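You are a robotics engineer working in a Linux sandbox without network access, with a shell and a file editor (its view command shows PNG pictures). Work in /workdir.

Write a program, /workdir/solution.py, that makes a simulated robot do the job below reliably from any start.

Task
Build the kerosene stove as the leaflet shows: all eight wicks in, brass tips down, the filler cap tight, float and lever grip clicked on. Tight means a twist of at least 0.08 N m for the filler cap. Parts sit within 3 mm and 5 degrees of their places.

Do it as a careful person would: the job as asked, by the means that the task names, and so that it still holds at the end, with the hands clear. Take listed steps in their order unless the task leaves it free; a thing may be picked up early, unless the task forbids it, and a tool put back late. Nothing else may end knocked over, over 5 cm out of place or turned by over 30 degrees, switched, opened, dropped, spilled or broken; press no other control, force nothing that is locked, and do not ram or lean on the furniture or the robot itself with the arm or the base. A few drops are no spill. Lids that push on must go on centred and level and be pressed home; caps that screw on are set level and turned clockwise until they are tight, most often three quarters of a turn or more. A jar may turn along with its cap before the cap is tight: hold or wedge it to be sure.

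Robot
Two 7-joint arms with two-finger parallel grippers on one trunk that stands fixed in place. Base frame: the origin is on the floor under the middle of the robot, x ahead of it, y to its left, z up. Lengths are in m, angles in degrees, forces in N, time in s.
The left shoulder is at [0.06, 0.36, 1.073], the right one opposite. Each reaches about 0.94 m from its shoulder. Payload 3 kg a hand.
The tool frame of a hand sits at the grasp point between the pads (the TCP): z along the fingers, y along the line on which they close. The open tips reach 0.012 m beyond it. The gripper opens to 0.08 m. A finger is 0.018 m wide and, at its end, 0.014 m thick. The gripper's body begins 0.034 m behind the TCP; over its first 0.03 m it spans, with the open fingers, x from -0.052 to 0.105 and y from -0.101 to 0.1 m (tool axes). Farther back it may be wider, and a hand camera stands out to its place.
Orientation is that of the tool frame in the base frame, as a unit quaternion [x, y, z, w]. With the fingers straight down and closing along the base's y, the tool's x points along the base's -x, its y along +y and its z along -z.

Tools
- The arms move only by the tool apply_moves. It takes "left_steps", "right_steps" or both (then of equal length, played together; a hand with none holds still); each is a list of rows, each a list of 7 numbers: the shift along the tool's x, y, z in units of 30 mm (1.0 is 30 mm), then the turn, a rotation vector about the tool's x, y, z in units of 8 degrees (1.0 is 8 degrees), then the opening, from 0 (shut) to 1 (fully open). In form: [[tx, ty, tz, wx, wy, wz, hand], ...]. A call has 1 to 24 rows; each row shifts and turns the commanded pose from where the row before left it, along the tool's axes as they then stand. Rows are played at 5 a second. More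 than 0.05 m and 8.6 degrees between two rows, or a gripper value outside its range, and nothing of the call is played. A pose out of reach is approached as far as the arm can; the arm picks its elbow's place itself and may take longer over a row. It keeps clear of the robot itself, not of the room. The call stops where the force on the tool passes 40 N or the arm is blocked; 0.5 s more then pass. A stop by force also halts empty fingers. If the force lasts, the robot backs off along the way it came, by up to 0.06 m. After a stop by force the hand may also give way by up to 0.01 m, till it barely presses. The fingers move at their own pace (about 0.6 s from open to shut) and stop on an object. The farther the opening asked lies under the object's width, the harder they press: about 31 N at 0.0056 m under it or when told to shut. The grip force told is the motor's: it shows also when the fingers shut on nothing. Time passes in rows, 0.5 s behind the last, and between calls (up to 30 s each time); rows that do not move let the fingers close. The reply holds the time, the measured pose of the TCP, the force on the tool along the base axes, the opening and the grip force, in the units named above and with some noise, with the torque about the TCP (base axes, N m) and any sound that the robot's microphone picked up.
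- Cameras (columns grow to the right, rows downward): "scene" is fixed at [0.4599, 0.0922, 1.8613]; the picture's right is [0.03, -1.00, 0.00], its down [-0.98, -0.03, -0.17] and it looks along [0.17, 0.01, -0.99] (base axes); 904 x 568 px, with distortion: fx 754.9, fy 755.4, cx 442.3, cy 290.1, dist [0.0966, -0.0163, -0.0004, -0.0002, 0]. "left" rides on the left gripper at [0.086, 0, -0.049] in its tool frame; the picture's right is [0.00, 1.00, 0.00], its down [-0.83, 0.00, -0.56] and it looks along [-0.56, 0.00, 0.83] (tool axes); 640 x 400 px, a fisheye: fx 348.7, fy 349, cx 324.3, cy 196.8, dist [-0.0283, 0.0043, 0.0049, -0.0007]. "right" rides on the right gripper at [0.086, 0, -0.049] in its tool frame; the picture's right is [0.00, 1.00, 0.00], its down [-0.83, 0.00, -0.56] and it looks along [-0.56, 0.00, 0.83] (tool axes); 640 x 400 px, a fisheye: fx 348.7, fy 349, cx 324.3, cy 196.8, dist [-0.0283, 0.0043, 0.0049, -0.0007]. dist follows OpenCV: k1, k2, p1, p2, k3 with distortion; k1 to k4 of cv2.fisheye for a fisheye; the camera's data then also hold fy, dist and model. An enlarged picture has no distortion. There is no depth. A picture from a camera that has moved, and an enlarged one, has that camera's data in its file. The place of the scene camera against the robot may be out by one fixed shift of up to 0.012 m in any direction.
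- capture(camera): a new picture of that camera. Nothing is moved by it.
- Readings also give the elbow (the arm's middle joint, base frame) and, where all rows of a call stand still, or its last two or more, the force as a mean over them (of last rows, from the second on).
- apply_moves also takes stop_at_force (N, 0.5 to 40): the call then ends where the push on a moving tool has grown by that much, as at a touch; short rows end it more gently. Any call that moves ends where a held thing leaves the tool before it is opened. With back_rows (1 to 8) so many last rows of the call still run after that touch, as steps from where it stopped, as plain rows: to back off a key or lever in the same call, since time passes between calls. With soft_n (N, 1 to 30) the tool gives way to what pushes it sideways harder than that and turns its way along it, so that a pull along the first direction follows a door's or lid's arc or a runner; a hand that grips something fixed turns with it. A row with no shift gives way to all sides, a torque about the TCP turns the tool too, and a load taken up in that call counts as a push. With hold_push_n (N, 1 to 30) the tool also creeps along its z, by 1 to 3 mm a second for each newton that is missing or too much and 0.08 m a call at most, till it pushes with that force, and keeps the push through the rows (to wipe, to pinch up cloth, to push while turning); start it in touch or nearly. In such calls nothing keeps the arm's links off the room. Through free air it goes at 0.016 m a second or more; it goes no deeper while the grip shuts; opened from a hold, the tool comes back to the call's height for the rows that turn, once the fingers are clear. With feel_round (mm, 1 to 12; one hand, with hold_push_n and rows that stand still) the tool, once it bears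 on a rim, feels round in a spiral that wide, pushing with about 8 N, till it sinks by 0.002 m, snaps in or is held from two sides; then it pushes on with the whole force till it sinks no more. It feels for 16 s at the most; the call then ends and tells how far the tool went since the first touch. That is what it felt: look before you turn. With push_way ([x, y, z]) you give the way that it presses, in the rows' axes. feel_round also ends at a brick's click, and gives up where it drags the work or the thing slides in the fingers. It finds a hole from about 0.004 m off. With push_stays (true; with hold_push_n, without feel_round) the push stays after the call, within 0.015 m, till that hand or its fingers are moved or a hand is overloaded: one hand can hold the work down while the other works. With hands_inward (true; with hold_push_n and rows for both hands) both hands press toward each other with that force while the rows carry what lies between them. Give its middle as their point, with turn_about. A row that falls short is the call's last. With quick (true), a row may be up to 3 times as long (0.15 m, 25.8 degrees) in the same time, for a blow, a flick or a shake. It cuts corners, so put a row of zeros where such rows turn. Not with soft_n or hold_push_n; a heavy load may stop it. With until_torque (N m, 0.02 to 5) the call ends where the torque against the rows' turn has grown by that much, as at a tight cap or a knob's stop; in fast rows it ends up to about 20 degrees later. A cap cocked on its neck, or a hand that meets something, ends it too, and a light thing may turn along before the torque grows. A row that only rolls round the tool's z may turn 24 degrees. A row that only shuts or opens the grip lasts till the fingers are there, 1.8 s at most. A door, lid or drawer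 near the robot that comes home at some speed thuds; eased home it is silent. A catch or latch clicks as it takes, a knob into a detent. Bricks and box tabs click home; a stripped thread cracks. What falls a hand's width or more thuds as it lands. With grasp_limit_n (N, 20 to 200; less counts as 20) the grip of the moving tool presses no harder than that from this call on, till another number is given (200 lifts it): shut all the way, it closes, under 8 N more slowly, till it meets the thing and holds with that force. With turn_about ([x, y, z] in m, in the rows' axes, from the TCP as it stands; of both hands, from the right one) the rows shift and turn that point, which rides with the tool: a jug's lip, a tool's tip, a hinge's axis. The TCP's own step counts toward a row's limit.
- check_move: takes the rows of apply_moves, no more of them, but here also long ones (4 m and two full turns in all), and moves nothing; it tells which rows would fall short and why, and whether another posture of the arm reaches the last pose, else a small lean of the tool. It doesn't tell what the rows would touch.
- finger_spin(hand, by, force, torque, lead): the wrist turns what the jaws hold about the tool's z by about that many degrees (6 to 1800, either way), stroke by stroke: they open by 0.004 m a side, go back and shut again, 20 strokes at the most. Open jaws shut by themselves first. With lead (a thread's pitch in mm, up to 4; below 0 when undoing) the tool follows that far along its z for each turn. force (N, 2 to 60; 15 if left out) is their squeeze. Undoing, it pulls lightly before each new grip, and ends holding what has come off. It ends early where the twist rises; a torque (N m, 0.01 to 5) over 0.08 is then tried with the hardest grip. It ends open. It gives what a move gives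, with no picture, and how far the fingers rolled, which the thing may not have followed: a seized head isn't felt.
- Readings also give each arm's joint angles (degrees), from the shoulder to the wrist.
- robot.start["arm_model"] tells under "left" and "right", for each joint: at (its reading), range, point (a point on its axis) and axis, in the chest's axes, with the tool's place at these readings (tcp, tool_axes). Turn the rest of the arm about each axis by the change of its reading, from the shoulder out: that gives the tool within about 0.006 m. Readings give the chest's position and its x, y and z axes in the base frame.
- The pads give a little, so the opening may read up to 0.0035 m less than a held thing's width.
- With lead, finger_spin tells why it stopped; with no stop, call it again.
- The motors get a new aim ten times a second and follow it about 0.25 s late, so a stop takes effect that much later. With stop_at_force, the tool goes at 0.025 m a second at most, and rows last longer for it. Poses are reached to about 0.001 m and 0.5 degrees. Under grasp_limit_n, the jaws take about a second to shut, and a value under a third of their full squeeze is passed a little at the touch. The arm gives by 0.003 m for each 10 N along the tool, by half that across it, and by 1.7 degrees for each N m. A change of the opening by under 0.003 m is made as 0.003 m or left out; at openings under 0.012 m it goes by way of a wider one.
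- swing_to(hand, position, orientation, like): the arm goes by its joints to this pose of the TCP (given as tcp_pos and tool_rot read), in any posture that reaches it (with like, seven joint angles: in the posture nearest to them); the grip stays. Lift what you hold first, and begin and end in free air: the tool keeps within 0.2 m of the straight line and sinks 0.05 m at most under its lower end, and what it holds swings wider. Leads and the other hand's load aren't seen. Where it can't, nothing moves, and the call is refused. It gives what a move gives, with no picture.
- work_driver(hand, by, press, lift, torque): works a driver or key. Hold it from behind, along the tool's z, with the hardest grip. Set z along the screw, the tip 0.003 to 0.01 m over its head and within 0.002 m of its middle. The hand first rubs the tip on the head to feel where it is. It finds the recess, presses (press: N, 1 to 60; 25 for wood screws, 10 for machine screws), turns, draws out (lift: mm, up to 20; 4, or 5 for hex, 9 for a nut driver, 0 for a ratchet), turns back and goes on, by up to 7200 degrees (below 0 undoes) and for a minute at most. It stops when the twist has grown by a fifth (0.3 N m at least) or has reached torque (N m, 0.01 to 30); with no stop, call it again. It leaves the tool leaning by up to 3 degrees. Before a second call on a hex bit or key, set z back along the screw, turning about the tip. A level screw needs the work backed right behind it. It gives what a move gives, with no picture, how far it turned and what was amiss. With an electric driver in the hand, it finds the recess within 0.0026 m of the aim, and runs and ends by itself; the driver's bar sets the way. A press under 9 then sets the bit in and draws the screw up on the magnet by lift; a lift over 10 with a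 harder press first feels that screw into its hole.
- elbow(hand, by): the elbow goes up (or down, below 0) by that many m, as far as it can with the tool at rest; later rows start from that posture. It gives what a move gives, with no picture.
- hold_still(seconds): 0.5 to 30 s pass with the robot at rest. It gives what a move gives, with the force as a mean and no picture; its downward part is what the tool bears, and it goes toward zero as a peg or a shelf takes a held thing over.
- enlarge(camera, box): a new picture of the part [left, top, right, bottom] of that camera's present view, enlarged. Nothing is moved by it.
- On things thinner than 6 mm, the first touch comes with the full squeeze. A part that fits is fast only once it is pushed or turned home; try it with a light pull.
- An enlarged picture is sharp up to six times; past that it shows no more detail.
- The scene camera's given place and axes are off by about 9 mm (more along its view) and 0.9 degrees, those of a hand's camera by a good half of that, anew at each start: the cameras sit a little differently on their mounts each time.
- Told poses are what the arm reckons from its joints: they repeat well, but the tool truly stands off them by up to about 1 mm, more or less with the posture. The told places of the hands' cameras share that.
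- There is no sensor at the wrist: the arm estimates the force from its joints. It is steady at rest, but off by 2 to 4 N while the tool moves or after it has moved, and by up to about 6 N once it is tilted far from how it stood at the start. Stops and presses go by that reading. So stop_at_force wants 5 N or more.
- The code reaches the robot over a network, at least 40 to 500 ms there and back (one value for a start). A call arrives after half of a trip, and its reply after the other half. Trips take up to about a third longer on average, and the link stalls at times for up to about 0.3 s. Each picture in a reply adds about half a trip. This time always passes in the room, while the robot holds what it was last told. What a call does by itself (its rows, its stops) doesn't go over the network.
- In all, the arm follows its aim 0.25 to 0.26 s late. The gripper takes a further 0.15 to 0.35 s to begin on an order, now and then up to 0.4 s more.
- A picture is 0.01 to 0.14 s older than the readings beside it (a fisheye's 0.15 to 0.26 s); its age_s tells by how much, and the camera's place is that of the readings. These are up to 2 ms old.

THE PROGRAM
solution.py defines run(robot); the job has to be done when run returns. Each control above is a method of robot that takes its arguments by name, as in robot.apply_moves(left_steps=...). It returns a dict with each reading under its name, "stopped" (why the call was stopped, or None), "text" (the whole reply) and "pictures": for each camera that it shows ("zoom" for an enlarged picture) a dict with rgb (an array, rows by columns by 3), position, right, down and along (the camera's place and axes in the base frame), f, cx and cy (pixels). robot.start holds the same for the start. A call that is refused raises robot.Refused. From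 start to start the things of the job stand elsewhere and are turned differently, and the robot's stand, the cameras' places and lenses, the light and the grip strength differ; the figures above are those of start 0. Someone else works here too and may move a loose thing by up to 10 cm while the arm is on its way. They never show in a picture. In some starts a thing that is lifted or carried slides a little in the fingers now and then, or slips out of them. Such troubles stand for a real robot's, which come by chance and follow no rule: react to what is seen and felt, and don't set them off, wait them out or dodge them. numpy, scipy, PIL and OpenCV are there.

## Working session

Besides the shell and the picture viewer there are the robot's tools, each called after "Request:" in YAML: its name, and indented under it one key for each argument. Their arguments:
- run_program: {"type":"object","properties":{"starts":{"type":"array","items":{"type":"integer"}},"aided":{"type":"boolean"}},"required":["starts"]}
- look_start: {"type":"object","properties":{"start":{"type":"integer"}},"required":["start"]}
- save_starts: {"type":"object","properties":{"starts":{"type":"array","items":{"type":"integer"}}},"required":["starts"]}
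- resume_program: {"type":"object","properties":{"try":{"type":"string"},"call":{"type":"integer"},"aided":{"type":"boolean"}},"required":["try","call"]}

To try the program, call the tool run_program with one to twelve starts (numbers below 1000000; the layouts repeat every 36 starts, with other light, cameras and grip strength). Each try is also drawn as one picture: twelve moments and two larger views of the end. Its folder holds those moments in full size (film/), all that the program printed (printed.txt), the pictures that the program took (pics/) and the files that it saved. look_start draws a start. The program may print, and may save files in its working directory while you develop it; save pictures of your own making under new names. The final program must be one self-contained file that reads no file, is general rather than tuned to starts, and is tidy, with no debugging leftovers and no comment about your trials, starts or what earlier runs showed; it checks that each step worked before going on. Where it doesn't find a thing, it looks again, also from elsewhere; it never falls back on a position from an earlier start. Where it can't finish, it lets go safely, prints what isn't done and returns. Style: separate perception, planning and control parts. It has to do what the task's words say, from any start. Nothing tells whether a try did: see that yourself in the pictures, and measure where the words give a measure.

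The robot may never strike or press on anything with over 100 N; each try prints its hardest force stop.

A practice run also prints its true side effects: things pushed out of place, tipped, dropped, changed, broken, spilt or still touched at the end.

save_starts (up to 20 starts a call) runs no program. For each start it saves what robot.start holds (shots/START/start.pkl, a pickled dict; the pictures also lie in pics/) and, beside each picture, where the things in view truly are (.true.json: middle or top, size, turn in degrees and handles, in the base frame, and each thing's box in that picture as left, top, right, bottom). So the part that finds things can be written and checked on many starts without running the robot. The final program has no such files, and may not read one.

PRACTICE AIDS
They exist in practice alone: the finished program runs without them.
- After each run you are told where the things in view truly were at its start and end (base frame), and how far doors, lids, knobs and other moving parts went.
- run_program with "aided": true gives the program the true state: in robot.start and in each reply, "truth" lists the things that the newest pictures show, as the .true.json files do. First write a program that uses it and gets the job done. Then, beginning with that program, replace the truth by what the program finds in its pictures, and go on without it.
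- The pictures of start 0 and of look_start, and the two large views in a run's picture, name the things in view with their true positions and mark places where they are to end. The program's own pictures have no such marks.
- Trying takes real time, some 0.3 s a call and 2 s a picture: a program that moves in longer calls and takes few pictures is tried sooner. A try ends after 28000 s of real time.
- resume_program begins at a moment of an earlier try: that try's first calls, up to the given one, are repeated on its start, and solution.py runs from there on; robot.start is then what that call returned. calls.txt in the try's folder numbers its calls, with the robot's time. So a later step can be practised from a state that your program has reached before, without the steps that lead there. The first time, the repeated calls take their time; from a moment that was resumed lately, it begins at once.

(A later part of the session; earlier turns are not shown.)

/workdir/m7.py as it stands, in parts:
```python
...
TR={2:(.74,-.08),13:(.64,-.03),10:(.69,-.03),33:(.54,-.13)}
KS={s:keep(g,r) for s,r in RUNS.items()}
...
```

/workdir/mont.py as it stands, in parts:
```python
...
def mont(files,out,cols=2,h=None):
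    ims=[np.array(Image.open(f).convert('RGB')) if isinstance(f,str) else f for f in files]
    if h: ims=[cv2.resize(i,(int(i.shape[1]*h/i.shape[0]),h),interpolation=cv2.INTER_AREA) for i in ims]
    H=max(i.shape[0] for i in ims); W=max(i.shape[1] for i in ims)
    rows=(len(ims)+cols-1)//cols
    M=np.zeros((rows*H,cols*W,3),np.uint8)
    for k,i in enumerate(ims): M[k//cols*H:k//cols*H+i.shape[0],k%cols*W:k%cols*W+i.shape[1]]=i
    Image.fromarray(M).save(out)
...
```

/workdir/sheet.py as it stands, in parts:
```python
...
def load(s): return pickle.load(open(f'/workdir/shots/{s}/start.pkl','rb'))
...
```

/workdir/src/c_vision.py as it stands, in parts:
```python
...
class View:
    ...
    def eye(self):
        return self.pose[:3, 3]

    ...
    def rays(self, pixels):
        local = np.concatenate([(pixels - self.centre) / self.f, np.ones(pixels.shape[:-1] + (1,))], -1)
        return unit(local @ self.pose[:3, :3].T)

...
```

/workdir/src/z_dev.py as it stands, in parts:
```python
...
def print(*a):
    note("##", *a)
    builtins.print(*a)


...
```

```bash
cd /workdir && cat src/g_control.py src/y_job.py src/z_dev.py tools.py build.sh m7.py m8.py
```

```text
# ======================================================================================
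# Control
# ======================================================================================

FAST, STEADY, SLOW = 0.048, 0.02, 0.009     # metres a row
FULL_WIDTH = 0.08


class Setback(Exception):
    """A step did not work; the job takes stock and tries again."""


class Arm:
    """One arm with its gripper and camera, and its latest readings."""

    def __init__(self, robot, hand):
        self.robot, self.hand = robot, hand
        self.read(robot.start)
        chest = frame(np.array(robot.start["chest axes"]).T, robot.start["chest position"])
        self.kinematics = Kinematics(robot.start["arm_model"][hand], chest, self.pose)
        self.fisheye = robot.start["pictures"][hand]
        self.lens = inverse(self.pose) @ camera_pose(self.fisheye)
        self.mount = np.eye(4)
        self.opening = self.width
        self.load = self.grasp = None

    def read(self, reply):
        def value(name):
            return np.array(reply[f"{self.hand}_{name}"], float)
        self.pose = frame(Rotation.from_quat(value("tool_rot")).as_matrix(), value("tcp_pos"))
        self.joints, self.width = value("joint angles"), float(value("gripper_width"))
        self.force, self.torque = value("wrist_force"), value("torque")
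        self.stopped, self.heard = reply["stopped"], str(reply.get("heard") or "")
        self.settled = False

    def rows(self, poses, start=None):
        poses = np.array([self.pose if start is None else start, *poses])
        steps = untwist(inverse(poses[:-1]) @ poses[1:]) / np.repeat([0.03, np.radians(8)], 3)
        return [[*map(float, step), float(np.clip(self.opening / FULL_WIDTH, 0, 1))] for step in steps]

    def can_follow(self, poses):
        reply = self.robot.check_move(**{self.hand + "_steps": self.rows(poses[::-(len(poses) // 24 + 1)][::-1])})
        return not any("fall short" in key for key in reply)

    def follow(self, poses, start=None, **options):
        """Moves the tool through the poses; False if it was stopped on the way."""
        rows = self.rows(poses, start)
        for first in range(0, len(rows), 24):
            self.read(self.robot.apply_moves(**{self.hand + "_steps": rows[first:first + 24]}, **options))
            if self.stopped:
                return False
        return True

    def glide(self, goal, pace=STEADY, **options):
        return self.follow(paced(straight(self.pose, goal), pace), **options)

    def swing(self, pose, joints):
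        self.read(self.robot.swing_to(hand=self.hand, position=pose[:3, 3].tolist(), like=joints.tolist(),
                                      orientation=Rotation.from_matrix(pose[:3, :3]).as_quat().tolist()))

    def set_jaws(self, opening):
        self.opening = opening
        self.follow([self.pose])

    def settle(self):
        if not self.settled:
            self.read(self.robot.hold_still(seconds=0.5))
            self.settled = True

    def look(self, target, radius):
        """A view of the ball of that radius about the target, or None if it lies outside the camera's picture."""
        self.settle()
        local = carry(inverse(self.pose @ self.lens @ self.mount), target)
        off_axis, (rows, columns) = np.arctan2(np.hypot(*local[:2]), local[2]), self.fisheye["rgb"].shape[:2]
        bent = off_axis * (1 + np.dot(self.fisheye["dist"], off_axis ** np.arange(2, 10, 2)))
        middle = np.array([self.fisheye["cx"], self.fisheye["cy"]]) + self.fisheye["f"] * bent * unit(local[:2])
        half = self.fisheye["f"] * np.arctan(radius / np.linalg.norm(local))
        box = np.clip([middle - half, middle + half], 0, [columns, rows]).round().astype(int)
        if off_axis > 1.3 or np.any(box[1] - box[0] < max(0.7 * half, 12)):
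            return None
        picture = self.robot.enlarge(camera=self.hand, box=box.ravel().tolist())["pictures"]["zoom"]
        return View(picture, self.pose, self.lens, self.mount, self.width)


class Mover:
    """Takes the arms from place to place, one at a time, while the other rests out of the way."""

    def __init__(self, arms, planner):
        self.arms, self.planner = arms, planner

    def rest(self, arm):
        """Takes an arm to its resting place and unwinds its joints there."""
        goal = rest_pose(arm.hand)
        if np.linalg.norm((arm.pose - goal)[:3, 3]) > 0.02:
            self.drive(arm, self.planner.route(arm, goal))
        joints = arm.kinematics.solve(goal[None])[0][0]
        if np.abs(arm.joints - joints).max() > 45:
            arm.swing(goal, joints)

    def travel(self, arm, goal, onward=None):
        """Takes an arm to the goal, in a posture from which it also reaches the pose `onward`."""
        for other in self.arms:
            if other is not arm:
                self.rest(other)
        beyond = [] if onward is None else [straight(goal, onward)]
        for _ in range(2):
            route = self.planner.route(arm, goal)
            if route and arm.can_follow(np.vstack([paced(way, FAST) for way in (*route, *beyond) if way])):
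                return self.drive(arm, route)
            self.rest(arm)
        self.planner.shunned.append((arm, goal if onward is None else onward))
        raise Setback(f"the {arm.hand} arm cannot get there")

    def drive(self, arm, route):
        if route is None:
            raise Setback(f"the {arm.hand} arm has no free way")
        for way, pace in zip(route, (STEADY, FAST, STEADY)):
            ends = way(np.array([0.0, 1.0])) if way else None
            if way and np.abs(ends[1] - ends[0]).max() > 1 * MM and not arm.follow(paced(way, pace), ends[0]):
                raise Setback(f"the {arm.hand} arm was stopped: {arm.stopped}")


def run(robot):
    import pickle
    arms = [Arm(robot, hand) for hand in HANDS]
    scene = Scene()
    planner = Planner(scene, arms)
    mover = Mover(arms, planner)
    keep = {}
    arm = arms[1]
    mover.travel(arm, shift(0.47, -0.05, 1.16) @ hand_down(180, 14))
    view = arm.look(np.array([0.66, -0.03, 0.78]), 0.32)
    keep['overview'] = view
    scene.tank.pose = find_tank(view)
    T = scene.tank.pose[:3, 3].copy()
    scene.unseen = np.array([[*T[:2], 0, 1, 1, 0, 0, T[2] + 0.095], [T[0] + 0.02, T[1] + 0.32, 0, .11, .14, 0, 0, T[2] + 0.15],
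                             [T[0] + 0.3, T[1] - 0.17, 0, .13, .25, 0, 0, T[2] + 0.2], [T[0] + 0.35, T[1] - 0.17, 0, .13, .25, 0, 0, T[2] + 0.3]])
    for arm in arms[::-1]:
        views, ways, poses = [], [], []
        for slant, distance in ((35, 0.24), (35, 0.24), (5, 0.24), (45, 0.24)):
            target = scene.tank.pose[:3, 3] + [0, 0, 0.1]
            o = planner.viewpoint(target, distance, slant, [arm], ways)
            if not o: print('no view'); continue
            mover.travel(arm, o.pose)
            v = arm.look(scene.tank.pose[:3, 3] + [0, 0, 0.06], 0.125)
            p = fit_tank(v, scene.tank.pose)
            views.append(v); poses.append(p); ways.append(unit(target - v.eye))
            keep[arm.hand, 'tank', len(views)] = v
            if len(views) in (1, 3):
                for w in (0.08, 0.03):
                    arm.set_jaws(w)
                    keep[arm.hand, 'fingers', len(views), w] = arm.look(arm.pose[:3, 3], 0.03 + w / 2), arm.pose, arm.width
        arm.mount, tank, miss = calibrate(views, poses)
        print('mount', (untwist(arm.mount) * [1e3, 1e3, 1e3, 57, 57, 57]).round(2), tank[:3, 3], heading(tank), miss)
        keep[arm.hand, 'mount'] = arm.mount, tank
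        side = 1 if arm.hand == 'left' else -1
        for k, y in enumerate((0.12 * side, 0.36 * side)):
            target = tank[:3, 3] + [-0.07, y, 0]
            o = planner.viewpoint(target + [0, 0, 0.16], 0.28, 0, [arm])
            mover.travel(arm, o.pose)
            for dy in (-0.24, 0, 0.24):
                if abs(y + dy) < 0.4: keep[arm.hand, 'survey', k, dy] = arm.look(target + [0, dy, 0], 0.23)
        if side < 0:
            o = planner.viewpoint(tank[:3, 3] + [0.17, -0.17, 0.32], 0.3, 65, [arm])
            mover.travel(arm, o.pose)
            keep['leaflet'] = arm.look(tank[:3, 3] + [0.17, -0.17, 0.12], 0.3)
    def pack(v):
        if isinstance(v, View): return dict(rgb=v.rgb, f=v.f, cx=v.centre[0], cy=v.centre[1], position=v.told[:3, 3], right=v.told[:3, 0], down=v.told[:3, 1], along=v.told[:3, 2], tool=v.hidden_by[0][1], width=2*(v.hidden_by[0][0].solids[4].pose[1,3]-.00725))
        if isinstance(v, tuple): return tuple(map(pack, v))
        return v
    pickle.dump({k: pack(v) for k, v in keep.items()}, open('keep.pkl', 'wb'))


# ---------------------------------------------------------------- development only
import os, pickle, time, json, builtins, traceback, sys
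cv2.setNumThreads(1)
_LOG = open("log.txt", "w")
_REC = []
TRUTH = {}


def note(*a):
    builtins.print(*a, file=_LOG, flush=True)


def print(*a):
    note("##", *a)
    builtins.print(*a)


def six(p):
    return (untwist(p) * [1e3, 1e3, 1e3, 57.3, 57.3, 57.3]).round(1).tolist()


class Tap:
    def __init__(self, robot):
        self._r, self.start, self.Refused, self._t = robot, robot.start, robot.Refused, time.process_time()
        _REC.append(("start", {}, robot.start))

    def __getattr__(self, name):
        def call(**kw):
            cpu = time.process_time() - self._t
            try:
                r = getattr(self._r, name)(**kw)
            except self.Refused as e:
                note(len(_REC), name, "REFUSED", e)
                _REC.append((name, kw, "refused"))
                raise
            slim = dict(r)
            if r.get("pictures"):
                slim["pictures"] = {k: dict(p, rgb=cv2.imencode(".png", p["rgb"], [cv2.IMWRITE_PNG_COMPRESSION, 1])[1]) for k, p in r["pictures"].items()}
            _REC.append((name, kw, slim))
            for t in r.get("truth") or []:
                TRUTH.setdefault(t["name"], {})[len(_REC)] = TRUTH.get(t["name"], {}).get(len(_REC), []) + [t]
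            h = kw.get("hand") or kw.get("camera") or ("left" if "left_steps" in kw else "right")
            opts = {k: v for k, v in kw.items() if not k.endswith("_steps") and k not in ("hand", "camera", "position", "orientation", "like", "seconds")}
            text = ""
            if name in ("apply_moves", "swing_to"):
                T = frame(Rotation.from_quat(r[h + "_tool_rot"]).as_matrix(), r[h + "_tcp_pos"])
                text = f"n{len(kw.get(h + '_steps', []))} t{r['t']} {r[h + '_tcp_pos']} yaw{heading(T):.0f} tilt{np.degrees(np.arcsin(T[2, 0])):.0f} q{np.round(r[h + '_joint angles']).astype(int).tolist()} F{r[h + '_wrist_force']} Tz{r[h + '_torque'][2]} w{r[h + '_gripper_width']}"
            if name == "check_move":
                text = str({k: v for k, v in r.items() if "short" in k})[:400]
            if name != "hold_still" and (name != "check_move" or len(text) > 2):
                note(" ", len(_REC) - 1, name[:5], h[0], opts or "", text, ("STOP " + r["stopped"][:150]) if r.get("stopped") else "", ("HEARD " + str(r["heard"])) if r.get("heard") else "", f"cpu{cpu:.1f}" if cpu > 1 else "")
            self._t = time.process_time()
            return r
        return call


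_run = run


def run(robot):
    try:
        _run(Tap(robot))
    except Exception:
        note(traceback.format_exc())
        builtins.print(traceback.format_exc()[-700:])
    finally:
        pickle.dump(_REC, open("rec.pkl", "wb"))
        builtins.print("cpu", round(time.process_time()))
import pickle,glob,numpy as np,cv2,sys
from mont import mont
def load_src(*names):
    g={}
    exec(''.join(open(f).read() for f in sorted(glob.glob('/workdir/src/*.py')) if not names or f.split('/')[-1][0] in names),g); return g
def overlay(g,view,items,others=(),scale=1,crop=None):
    im=cv2.resize(view.rgb,None,fx=scale,fy=scale,interpolation=cv2.INTER_CUBIC).copy()
    for shape,pose in items:
        P,T=g['visible_edges'](view,shape,pose,others)
        for u in view.project(P):
            q=np.round((u+0.5)*scale-0.5).astype(int); im[q[1]:q[1]+2,q[0]:q[0]+2]=(0,255,255)
    return im
def keep(g,run):
    K=pickle.load(open(f'/workdir/runs/{run}/keep.pkl','rb')); out={}
    def unpack(v,hand):
            return g['View'](v,v['tool'],LENS,MOUNTS.get((run,hand),K[hand,'mount'][0]),v['width'])
        if isinstance(v,tuple): return tuple(unpack(a,hand) for a in v)
        return v
    return {k:unpack(v,k[0] if isinstance(k,tuple) else 'right') for k,v in K.items()}
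def six(p):
    from scipy.spatial.transform import Rotation
    return np.round(np.r_[p[:3,3]*1e3,np.degrees(Rotation.from_matrix(p[:3,:3]).as_rotvec())],2).tolist()
RUNS={2:'011_start2',13:'011_start13',10:'010_start10',33:'010_start33'}
def fit_dims(g,make,dims,cases,freedom,rounds=(1.5,1,.7,.5,.4),hold=()):
    """cases: list of [views, pose, extra]; make(dims, extra)->Shape; coordinate search on dims, refitting poses."""
    dims=dict(dims); MM=.001
    for reach in rounds:
        for c in cases: c[1]=g['refine'](c[0],make(dims,c[2]),c[1],freedom,[reach,reach],others=c[3] if len(c)>3 else ())
        for k in dims:
            if k in hold: continue
            best=None
            for d in np.linspace(-1,1,9)*reach:
                q=dict(dims); q[k]+=d; s=0
                for c in cases:
                    sh=make(q,c[2])
                    for v in c[0]:
                        pts,tg=g['visible_edges'](v,sh,c[1],c[3] if len(c)>3 else ())
                        if len(pts)<5: continue
                        nr,w=g['nearest_edges'](v,sh.tint,pts,tg,reach*MM*.6); m=np.sum((pts-v.eye)*nr,1)
                        s+=np.mean(w*np.exp(-(m/max(reach*MM*.3,.5*np.median(v.pixel_size(pts))))**2))
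                s-=1e-3*abs(d)
                if best is None or s>best[0]: best=(s,q)
            dims=best[1]
    return {k:round(float(v),2) for k,v in dims.items()}

from scipy.spatial.transform import Rotation as _R
LENS=np.eye(4); LENS[:3,:3]=_R.from_matrix(np.array([[0,1,0],[-0.8272,0,-0.5618],[-0.5618,0,0.8272]]).T).as_matrix(); LENS[:3,3]=(.086,0,-.049)
import os
MOUNTS=pickle.load(open('/workdir/tmp/mounts.pkl','rb')) if os.path.exists('/workdir/tmp/mounts.pkl') else {}
#!/bin/bash
cd /workdir
if [ "$1" = dev ]; then cat src/[a-z]_*.py > solution.py; else cat src/[a-y]_*.py > solution.py; fi
python3 -c "import ast;ast.parse(open('/workdir/solution.py').read())" && wc -l solution.py
from tools import *
import json
g=load_src('a','b','c','d'); globals().update(g)
TR={2:(.74,-.08),13:(.64,-.03),10:(.69,-.03),33:(.54,-.13)}
KS={s:keep(g,r) for s,r in RUNS.items()}
def truth(s,n): return [t for t in json.load(open(f'shots/{s}/pics/000_scene.true.json'))['things'] if t['name']==n]
def sv(s): return [v for k,v in KS[s].items() if k[1]=='survey']
def flat(views,z,x0,y0,cell=.001,n=(620,1200)):
    X,Y=np.meshgrid(x0+cell*np.arange(n[0]),y0+cell*np.arange(n[1]),indexing='ij'); P=np.stack([X,Y,0*X+z],-1)
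    acc=np.zeros(n+(3,)); w=np.zeros(n)
    for v in views:
        px=v.project(P); ok=np.all((px>1)&(px<638),-1); d=unit(P-v.eye)[...,2]**40*ok
        acc+=sample(v.rgb,px)*d[...,None]; w+=d
    return (acc/np.maximum(w,1e-20)[...,None]).astype(np.uint8)
if __name__=='__main__':
  out=[]
  for s in RUNS:
    im=flat(sv(s),.7506,TR[s][0]-.32,TR[s][1]-.6)
    for k in range(0,600,100): im[k+20,::6]=(0,255,255)
    for k in range(0,1200,100): im[::6,k]=(0,255,255)
    out.append(im)
  mont(out,'tmp/m.png',2,500)
from m7 import *
def allv(s): return [v for k,v in KS[s].items() if k[1] in('survey','tank') or k in('leaflet','overview')]
out=[]
for s,n in ((13,'filler cap'),(2,'lever grip')):
    c=np.array(truth(s,n)[0]['centre']); k=0
    for v in allv(s)+[e[0] for kk,e in KS[s].items() if kk[1]=='fingers']:
        if v.shows(c[None])[0] and k<6:
            u=v.project(c); h=.035/v.pixel_size(c); k+=1
            out.append(cv2.warpAffine(v.rgb,np.array([[150/h,0,150-u[0]*150/h],[0,150/h,150-u[1]*150/h]]),(300,300),flags=cv2.INTER_CUBIC))
    out+=[out[0]*0]*(6-k)
mont(out,'tmp/m.png',6,0)
mk=lambda d,e: Shape([Wire((d['x'],-500,d['z']),(d['x'],500,d['z']))])
cases=[[allv(s),shift(*TR[s],.7503),None] for s in RUNS]
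print('table',fit_dims(g,mk,dict(x=-250,z=-5),cases,[0,0,0,0,0,0],rounds=(4,3,3,2,2,1,1)))
mk=lambda d,e: Shape([Wire((d['x0'],d['y0'],d['z']),(d['x0'],d['y1'],d['z'])),Wire((d['x1'],d['y0'],d['z']),(d['x1'],d['y1'],d['z'])),Wire((d['x0'],d['y0'],d['z']),(d['x1'],d['y0'],d['z'])),Wire((d['x0'],d['y1'],d['z']),(d['x1'],d['y1'],d['z']))])
print('mat',fit_dims(g,mk,dict(x0=-224,x1=113,y0=-438,y1=438,z=0),cases,[0,0,0,0,0,0],rounds=(3,2,1)))
mk=lambda d,e: Shape([Block((-d['a'],d['a']),(-d['b'],d['b']),(0,d['z']))],tint=(1,1.5,1.5))
cases=[[allv(s),shift(TR[s][0]-.15,TR[s][1]+.205,.7503),None] for s in RUNS]
print('rack',fit_dims(g,mk,dict(a=35,b=76,z=45.5),cases,[2,2,0,0,0,1],rounds=(3,2,1,1)),[six(c[1]) for c in cases])
```

```bash
cd /workdir; cat mont.py; ls runs | head -50
```

```text
import sys,numpy as np,cv2
from PIL import Image
def mont(files,out,cols=2,h=None):
    ims=[np.array(Image.open(f).convert('RGB')) if isinstance(f,str) else f for f in files]
    if h: ims=[cv2.resize(i,(int(i.shape[1]*h/i.shape[0]),h),interpolation=cv2.INTER_AREA) for i in ims]
    H=max(i.shape[0] for i in ims); W=max(i.shape[1] for i in ims)
    rows=(len(ims)+cols-1)//cols
    M=np.zeros((rows*H,cols*W,3),np.uint8)
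    for k,i in enumerate(ims): M[k//cols*H:k//cols*H+i.shape[0],k%cols*W:k%cols*W+i.shape[1]]=i
    Image.fromarray(M).save(out)
if __name__=='__main__':
    a=sys.argv; mont(a[3:],'/workdir/tmp/m.png',int(a[1]),int(a[2]) or None)
002_start1
004_start21
005_start13
006_start13
007_start13
008_start7
009_start11
010_start1
010_start10
010_start2
010_start33
011_start1
011_start13
011_start2
```

View /workdir/start0/pics/000_scene.png

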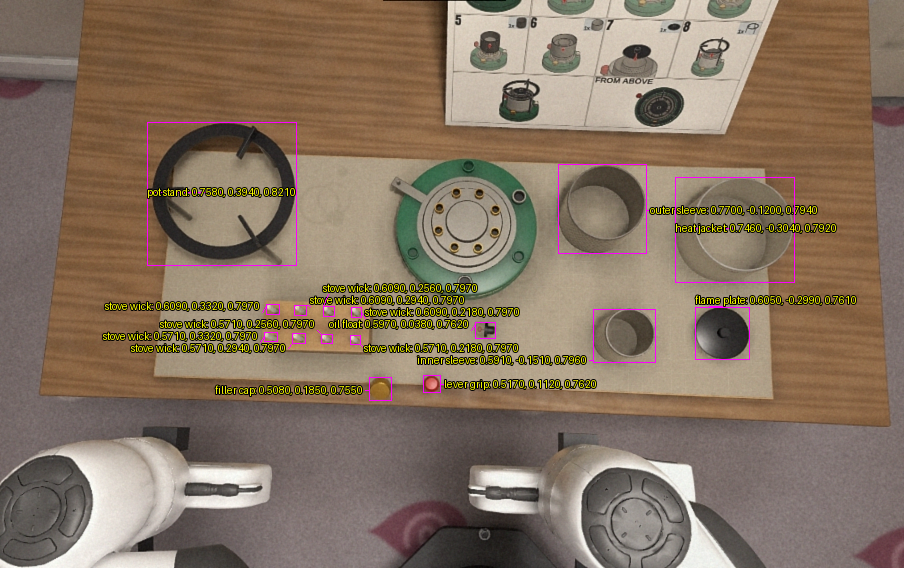

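```bash
cd /workdir && python3 m7.py && python3 -c "
import json
d=json.load(open('shots/13/pics/000_scene.true.json'))
for t in d['things']: print(t)
print([k for k in d])
"
```

```text
{'name': 'stove wick', 'centre': [0.471, 0.232, 0.797], 'size': [0.007, 0.007, 0.092], 'yaw': -90.0, 'tilt': 0, 'foot_top_z': [0.751, 0.843], 'box': [333, 190, 341, 212]}
{'name': 'stove wick', 'centre': [0.509, 0.232, 0.797], 'size': [0.007, 0.007, 0.092], 'yaw': -90.0, 'tilt': 0, 'foot_top_z': [0.751, 0.843], 'box': [353, 185, 359, 206]}
{'name': 'stove wick', 'centre': [0.471, 0.194, 0.797], 'size': [0.007, 0.007, 0.092], 'yaw': -90.0, 'tilt': 0, 'foot_top_z': [0.751, 0.843], 'box': [340, 202, 347, 224]}
{'name': 'stove wick', 'centre': [0.509, 0.194, 0.797], 'size': [0.007, 0.007, 0.092], 'yaw': -90.0, 'tilt': 0, 'foot_top_z': [0.751, 0.843], 'box': [359, 197, 366, 218]}
{'name': 'stove wick', 'centre': [0.471, 0.156, 0.797], 'size': [0.007, 0.007, 0.092], 'yaw': -90.0, 'tilt': 0, 'foot_top_z': [0.751, 0.843], 'box': [346, 215, 353, 237]}
{'name': 'stove wick', 'centre': [0.509, 0.156, 0.797], 'size': [0.007, 0.007, 0.092], 'yaw': -90.0, 'tilt': 0, 'foot_top_z': [0.751, 0.843], 'box': [366, 209, 372, 231]}
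{'name': 'stove wick', 'centre': [0.471, 0.118, 0.797], 'size': [0.007, 0.007, 0.092], 'yaw': -90.0, 'tilt': 0, 'foot_top_z': [0.751, 0.843], 'box': [353, 228, 359, 250]}
{'name': 'stove wick', 'centre': [0.509, 0.118, 0.797], 'size': [0.007, 0.007, 0.092], 'yaw': -90.0, 'tilt': 0, 'foot_top_z': [0.751, 0.843], 'box': [373, 222, 380, 244]}
{'name': 'inner sleeve', 'centre': [0.481, -0.195, 0.796], 'size': [0.065, 0.065, 0.09], 'yaw': 110.0, 'tilt': 0, 'foot_top_z': [0.751, 0.841], 'box': [406, 346, 451, 416]}
{'name': 'outer sleeve', 'centre': [0.67, -0.22, 0.794], 'size': [0.105, 0.105, 0.087], 'yaw': -90.0, 'tilt': 0, 'foot_top_z': [0.751, 0.838], 'box': [511, 309, 587, 397]}
{'name': 'heat jacket', 'centre': [0.66, -0.38, 0.792], 'size': [0.131, 0.131, 0.082], 'yaw': -90.0, 'tilt': 0, 'foot_top_z': [0.751, 0.833], 'box': [549, 386, 660, 505]}
{'name': 'flame plate', 'centre': [0.454, -0.358, 0.761], 'size': [0.074, 0.074, 0.02], 'yaw': -118.0, 'tilt': 0, 'foot_top_z': [0.751, 0.771], 'box': [431, 472, 485, 526]}
{'name': 'pot stand', 'centre': [0.685, 0.302, 0.821], 'size': [0.186, 0.184, 0.14], 'yaw': -41.0, 'tilt': 0, 'foot_top_z': [0.751, 0.891], 'box': [379, 105, 458, 200]}
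{'name': 'filler cap', 'centre': [0.409, 0.263, 0.755], 'size': [0.03, 0.03, 0.014], 'yaw': -131.0, 'tilt': 40, 'foot_top_z': [0.736, 0.774], 'box': [299, 216, 315, 234]}
{'name': 'oil float', 'centre': [0.491, -0.126, 0.762], 'size': [0.022, 0.022, 0.028], 'yaw': 141.0, 'tilt': 96, 'foot_top_z': [0.748, 0.776]}
{'name': 'lever grip', 'centre': [0.418, 0.203, 0.762], 'size': [0.023, 0.023, 0.023], 'yaw': -29.0, 'tilt': 0, 'foot_top_z': [0.751, 0.774], 'box': [312, 233, 325, 248]}
['time_s', 'things']
```

View /workdir/tmp/m.png

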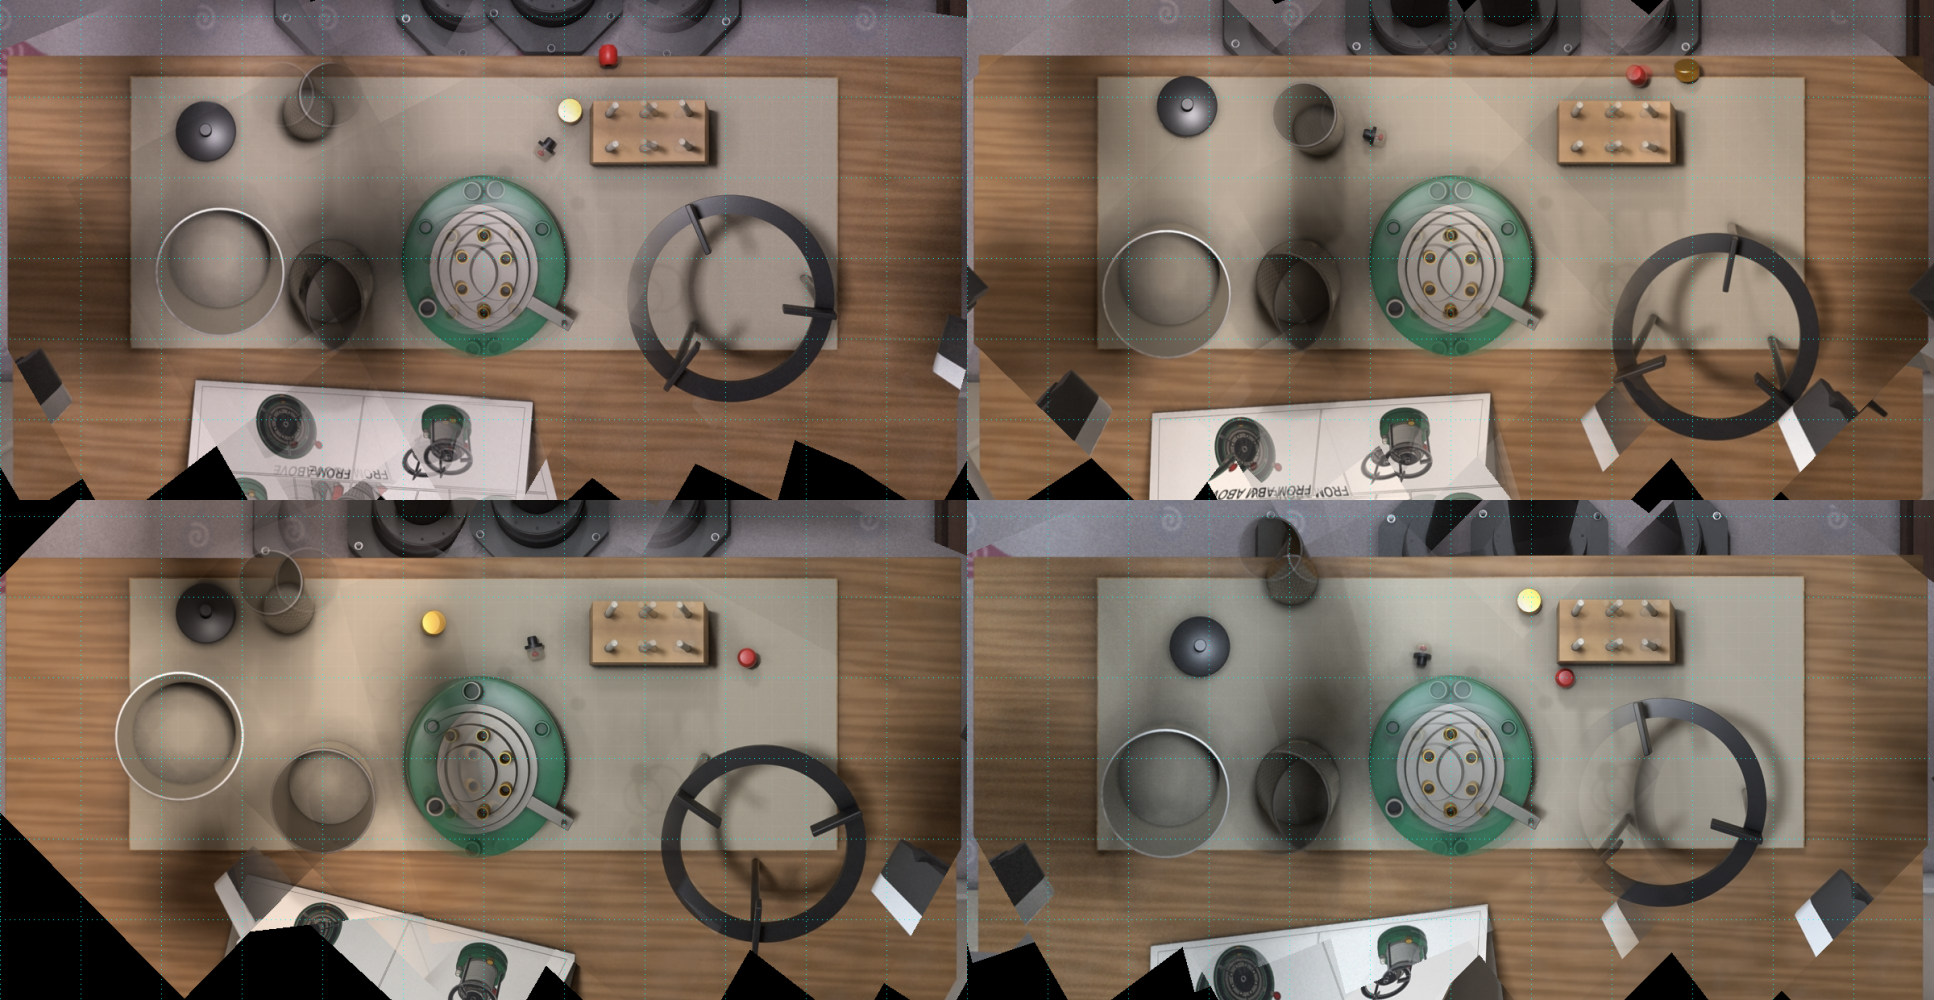

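```bash
cd /workdir && cat > m9.py <<'E'
from m7 import *
mont([KS[13]['leaflet'].rgb,KS[13]['overview'].rgb,KS[10]['leaflet'].rgb],'tmp/m.png',3,0)
E
python3 m9.py
```

```text
(no output)
```

View /workdir/tmp/m.png

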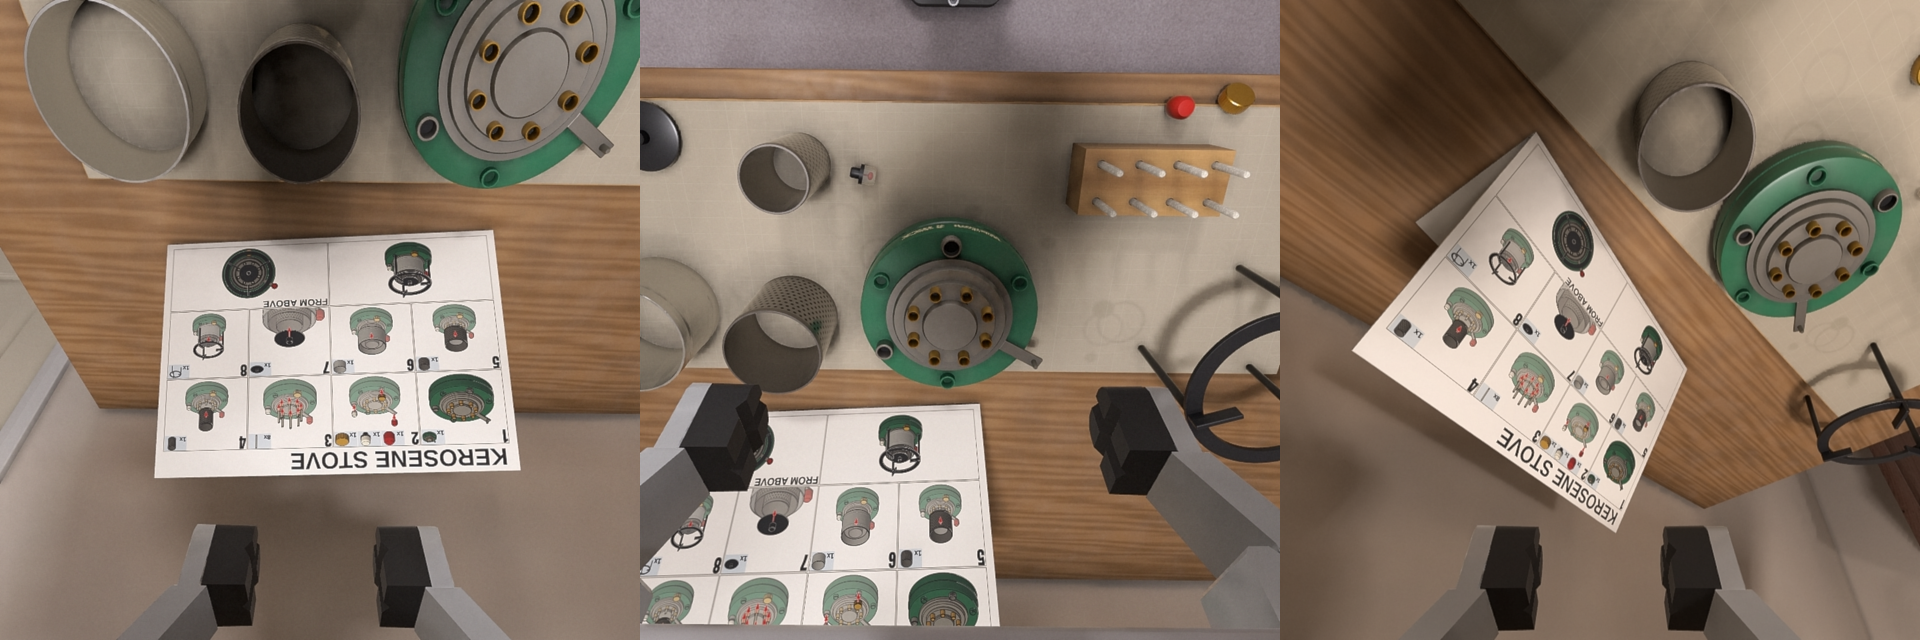

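```bash
cd /workdir
cat > m9.py <<'E'
from m7 import *
for s,px in ((13,[(168,244),(493,230),(155,477),(521,470)]),(10,[(256,132),(406,369),(72,350),(336,532)])):
    v=KS[s]['leaflet']; r=v.rays(np.array(px,float)); T=np.array([*TR[s],.7503])
    b=[v.eye+r[i]*(.74-v.eye[2])/r[i][2] for i in (0,1)]
    w=b[1]-b[0]
    t=np.linalg.lstsq(np.stack([-r[2],r[3]],1),w,rcond=None)[0]
    print(np.round((np.array(b)-T)*1e3),np.round((v.eye+r[2:]*t[:,None]-T)*1e3),np.linalg.norm(w))
E
python3 m9.py
```

```text
[[ 197. -371.  -10.]
 [ 173.   51.  -10.]] [[ 348. -362.  251.]
 [ 325.   61.  252.]] 0.42331196451783026
[[ 148. -294.  -10.]
 [ 251.  117.  -10.]] [[ 293. -331.  254.]
 [ 395.   80.  252.]] 0.42351028278405445
```

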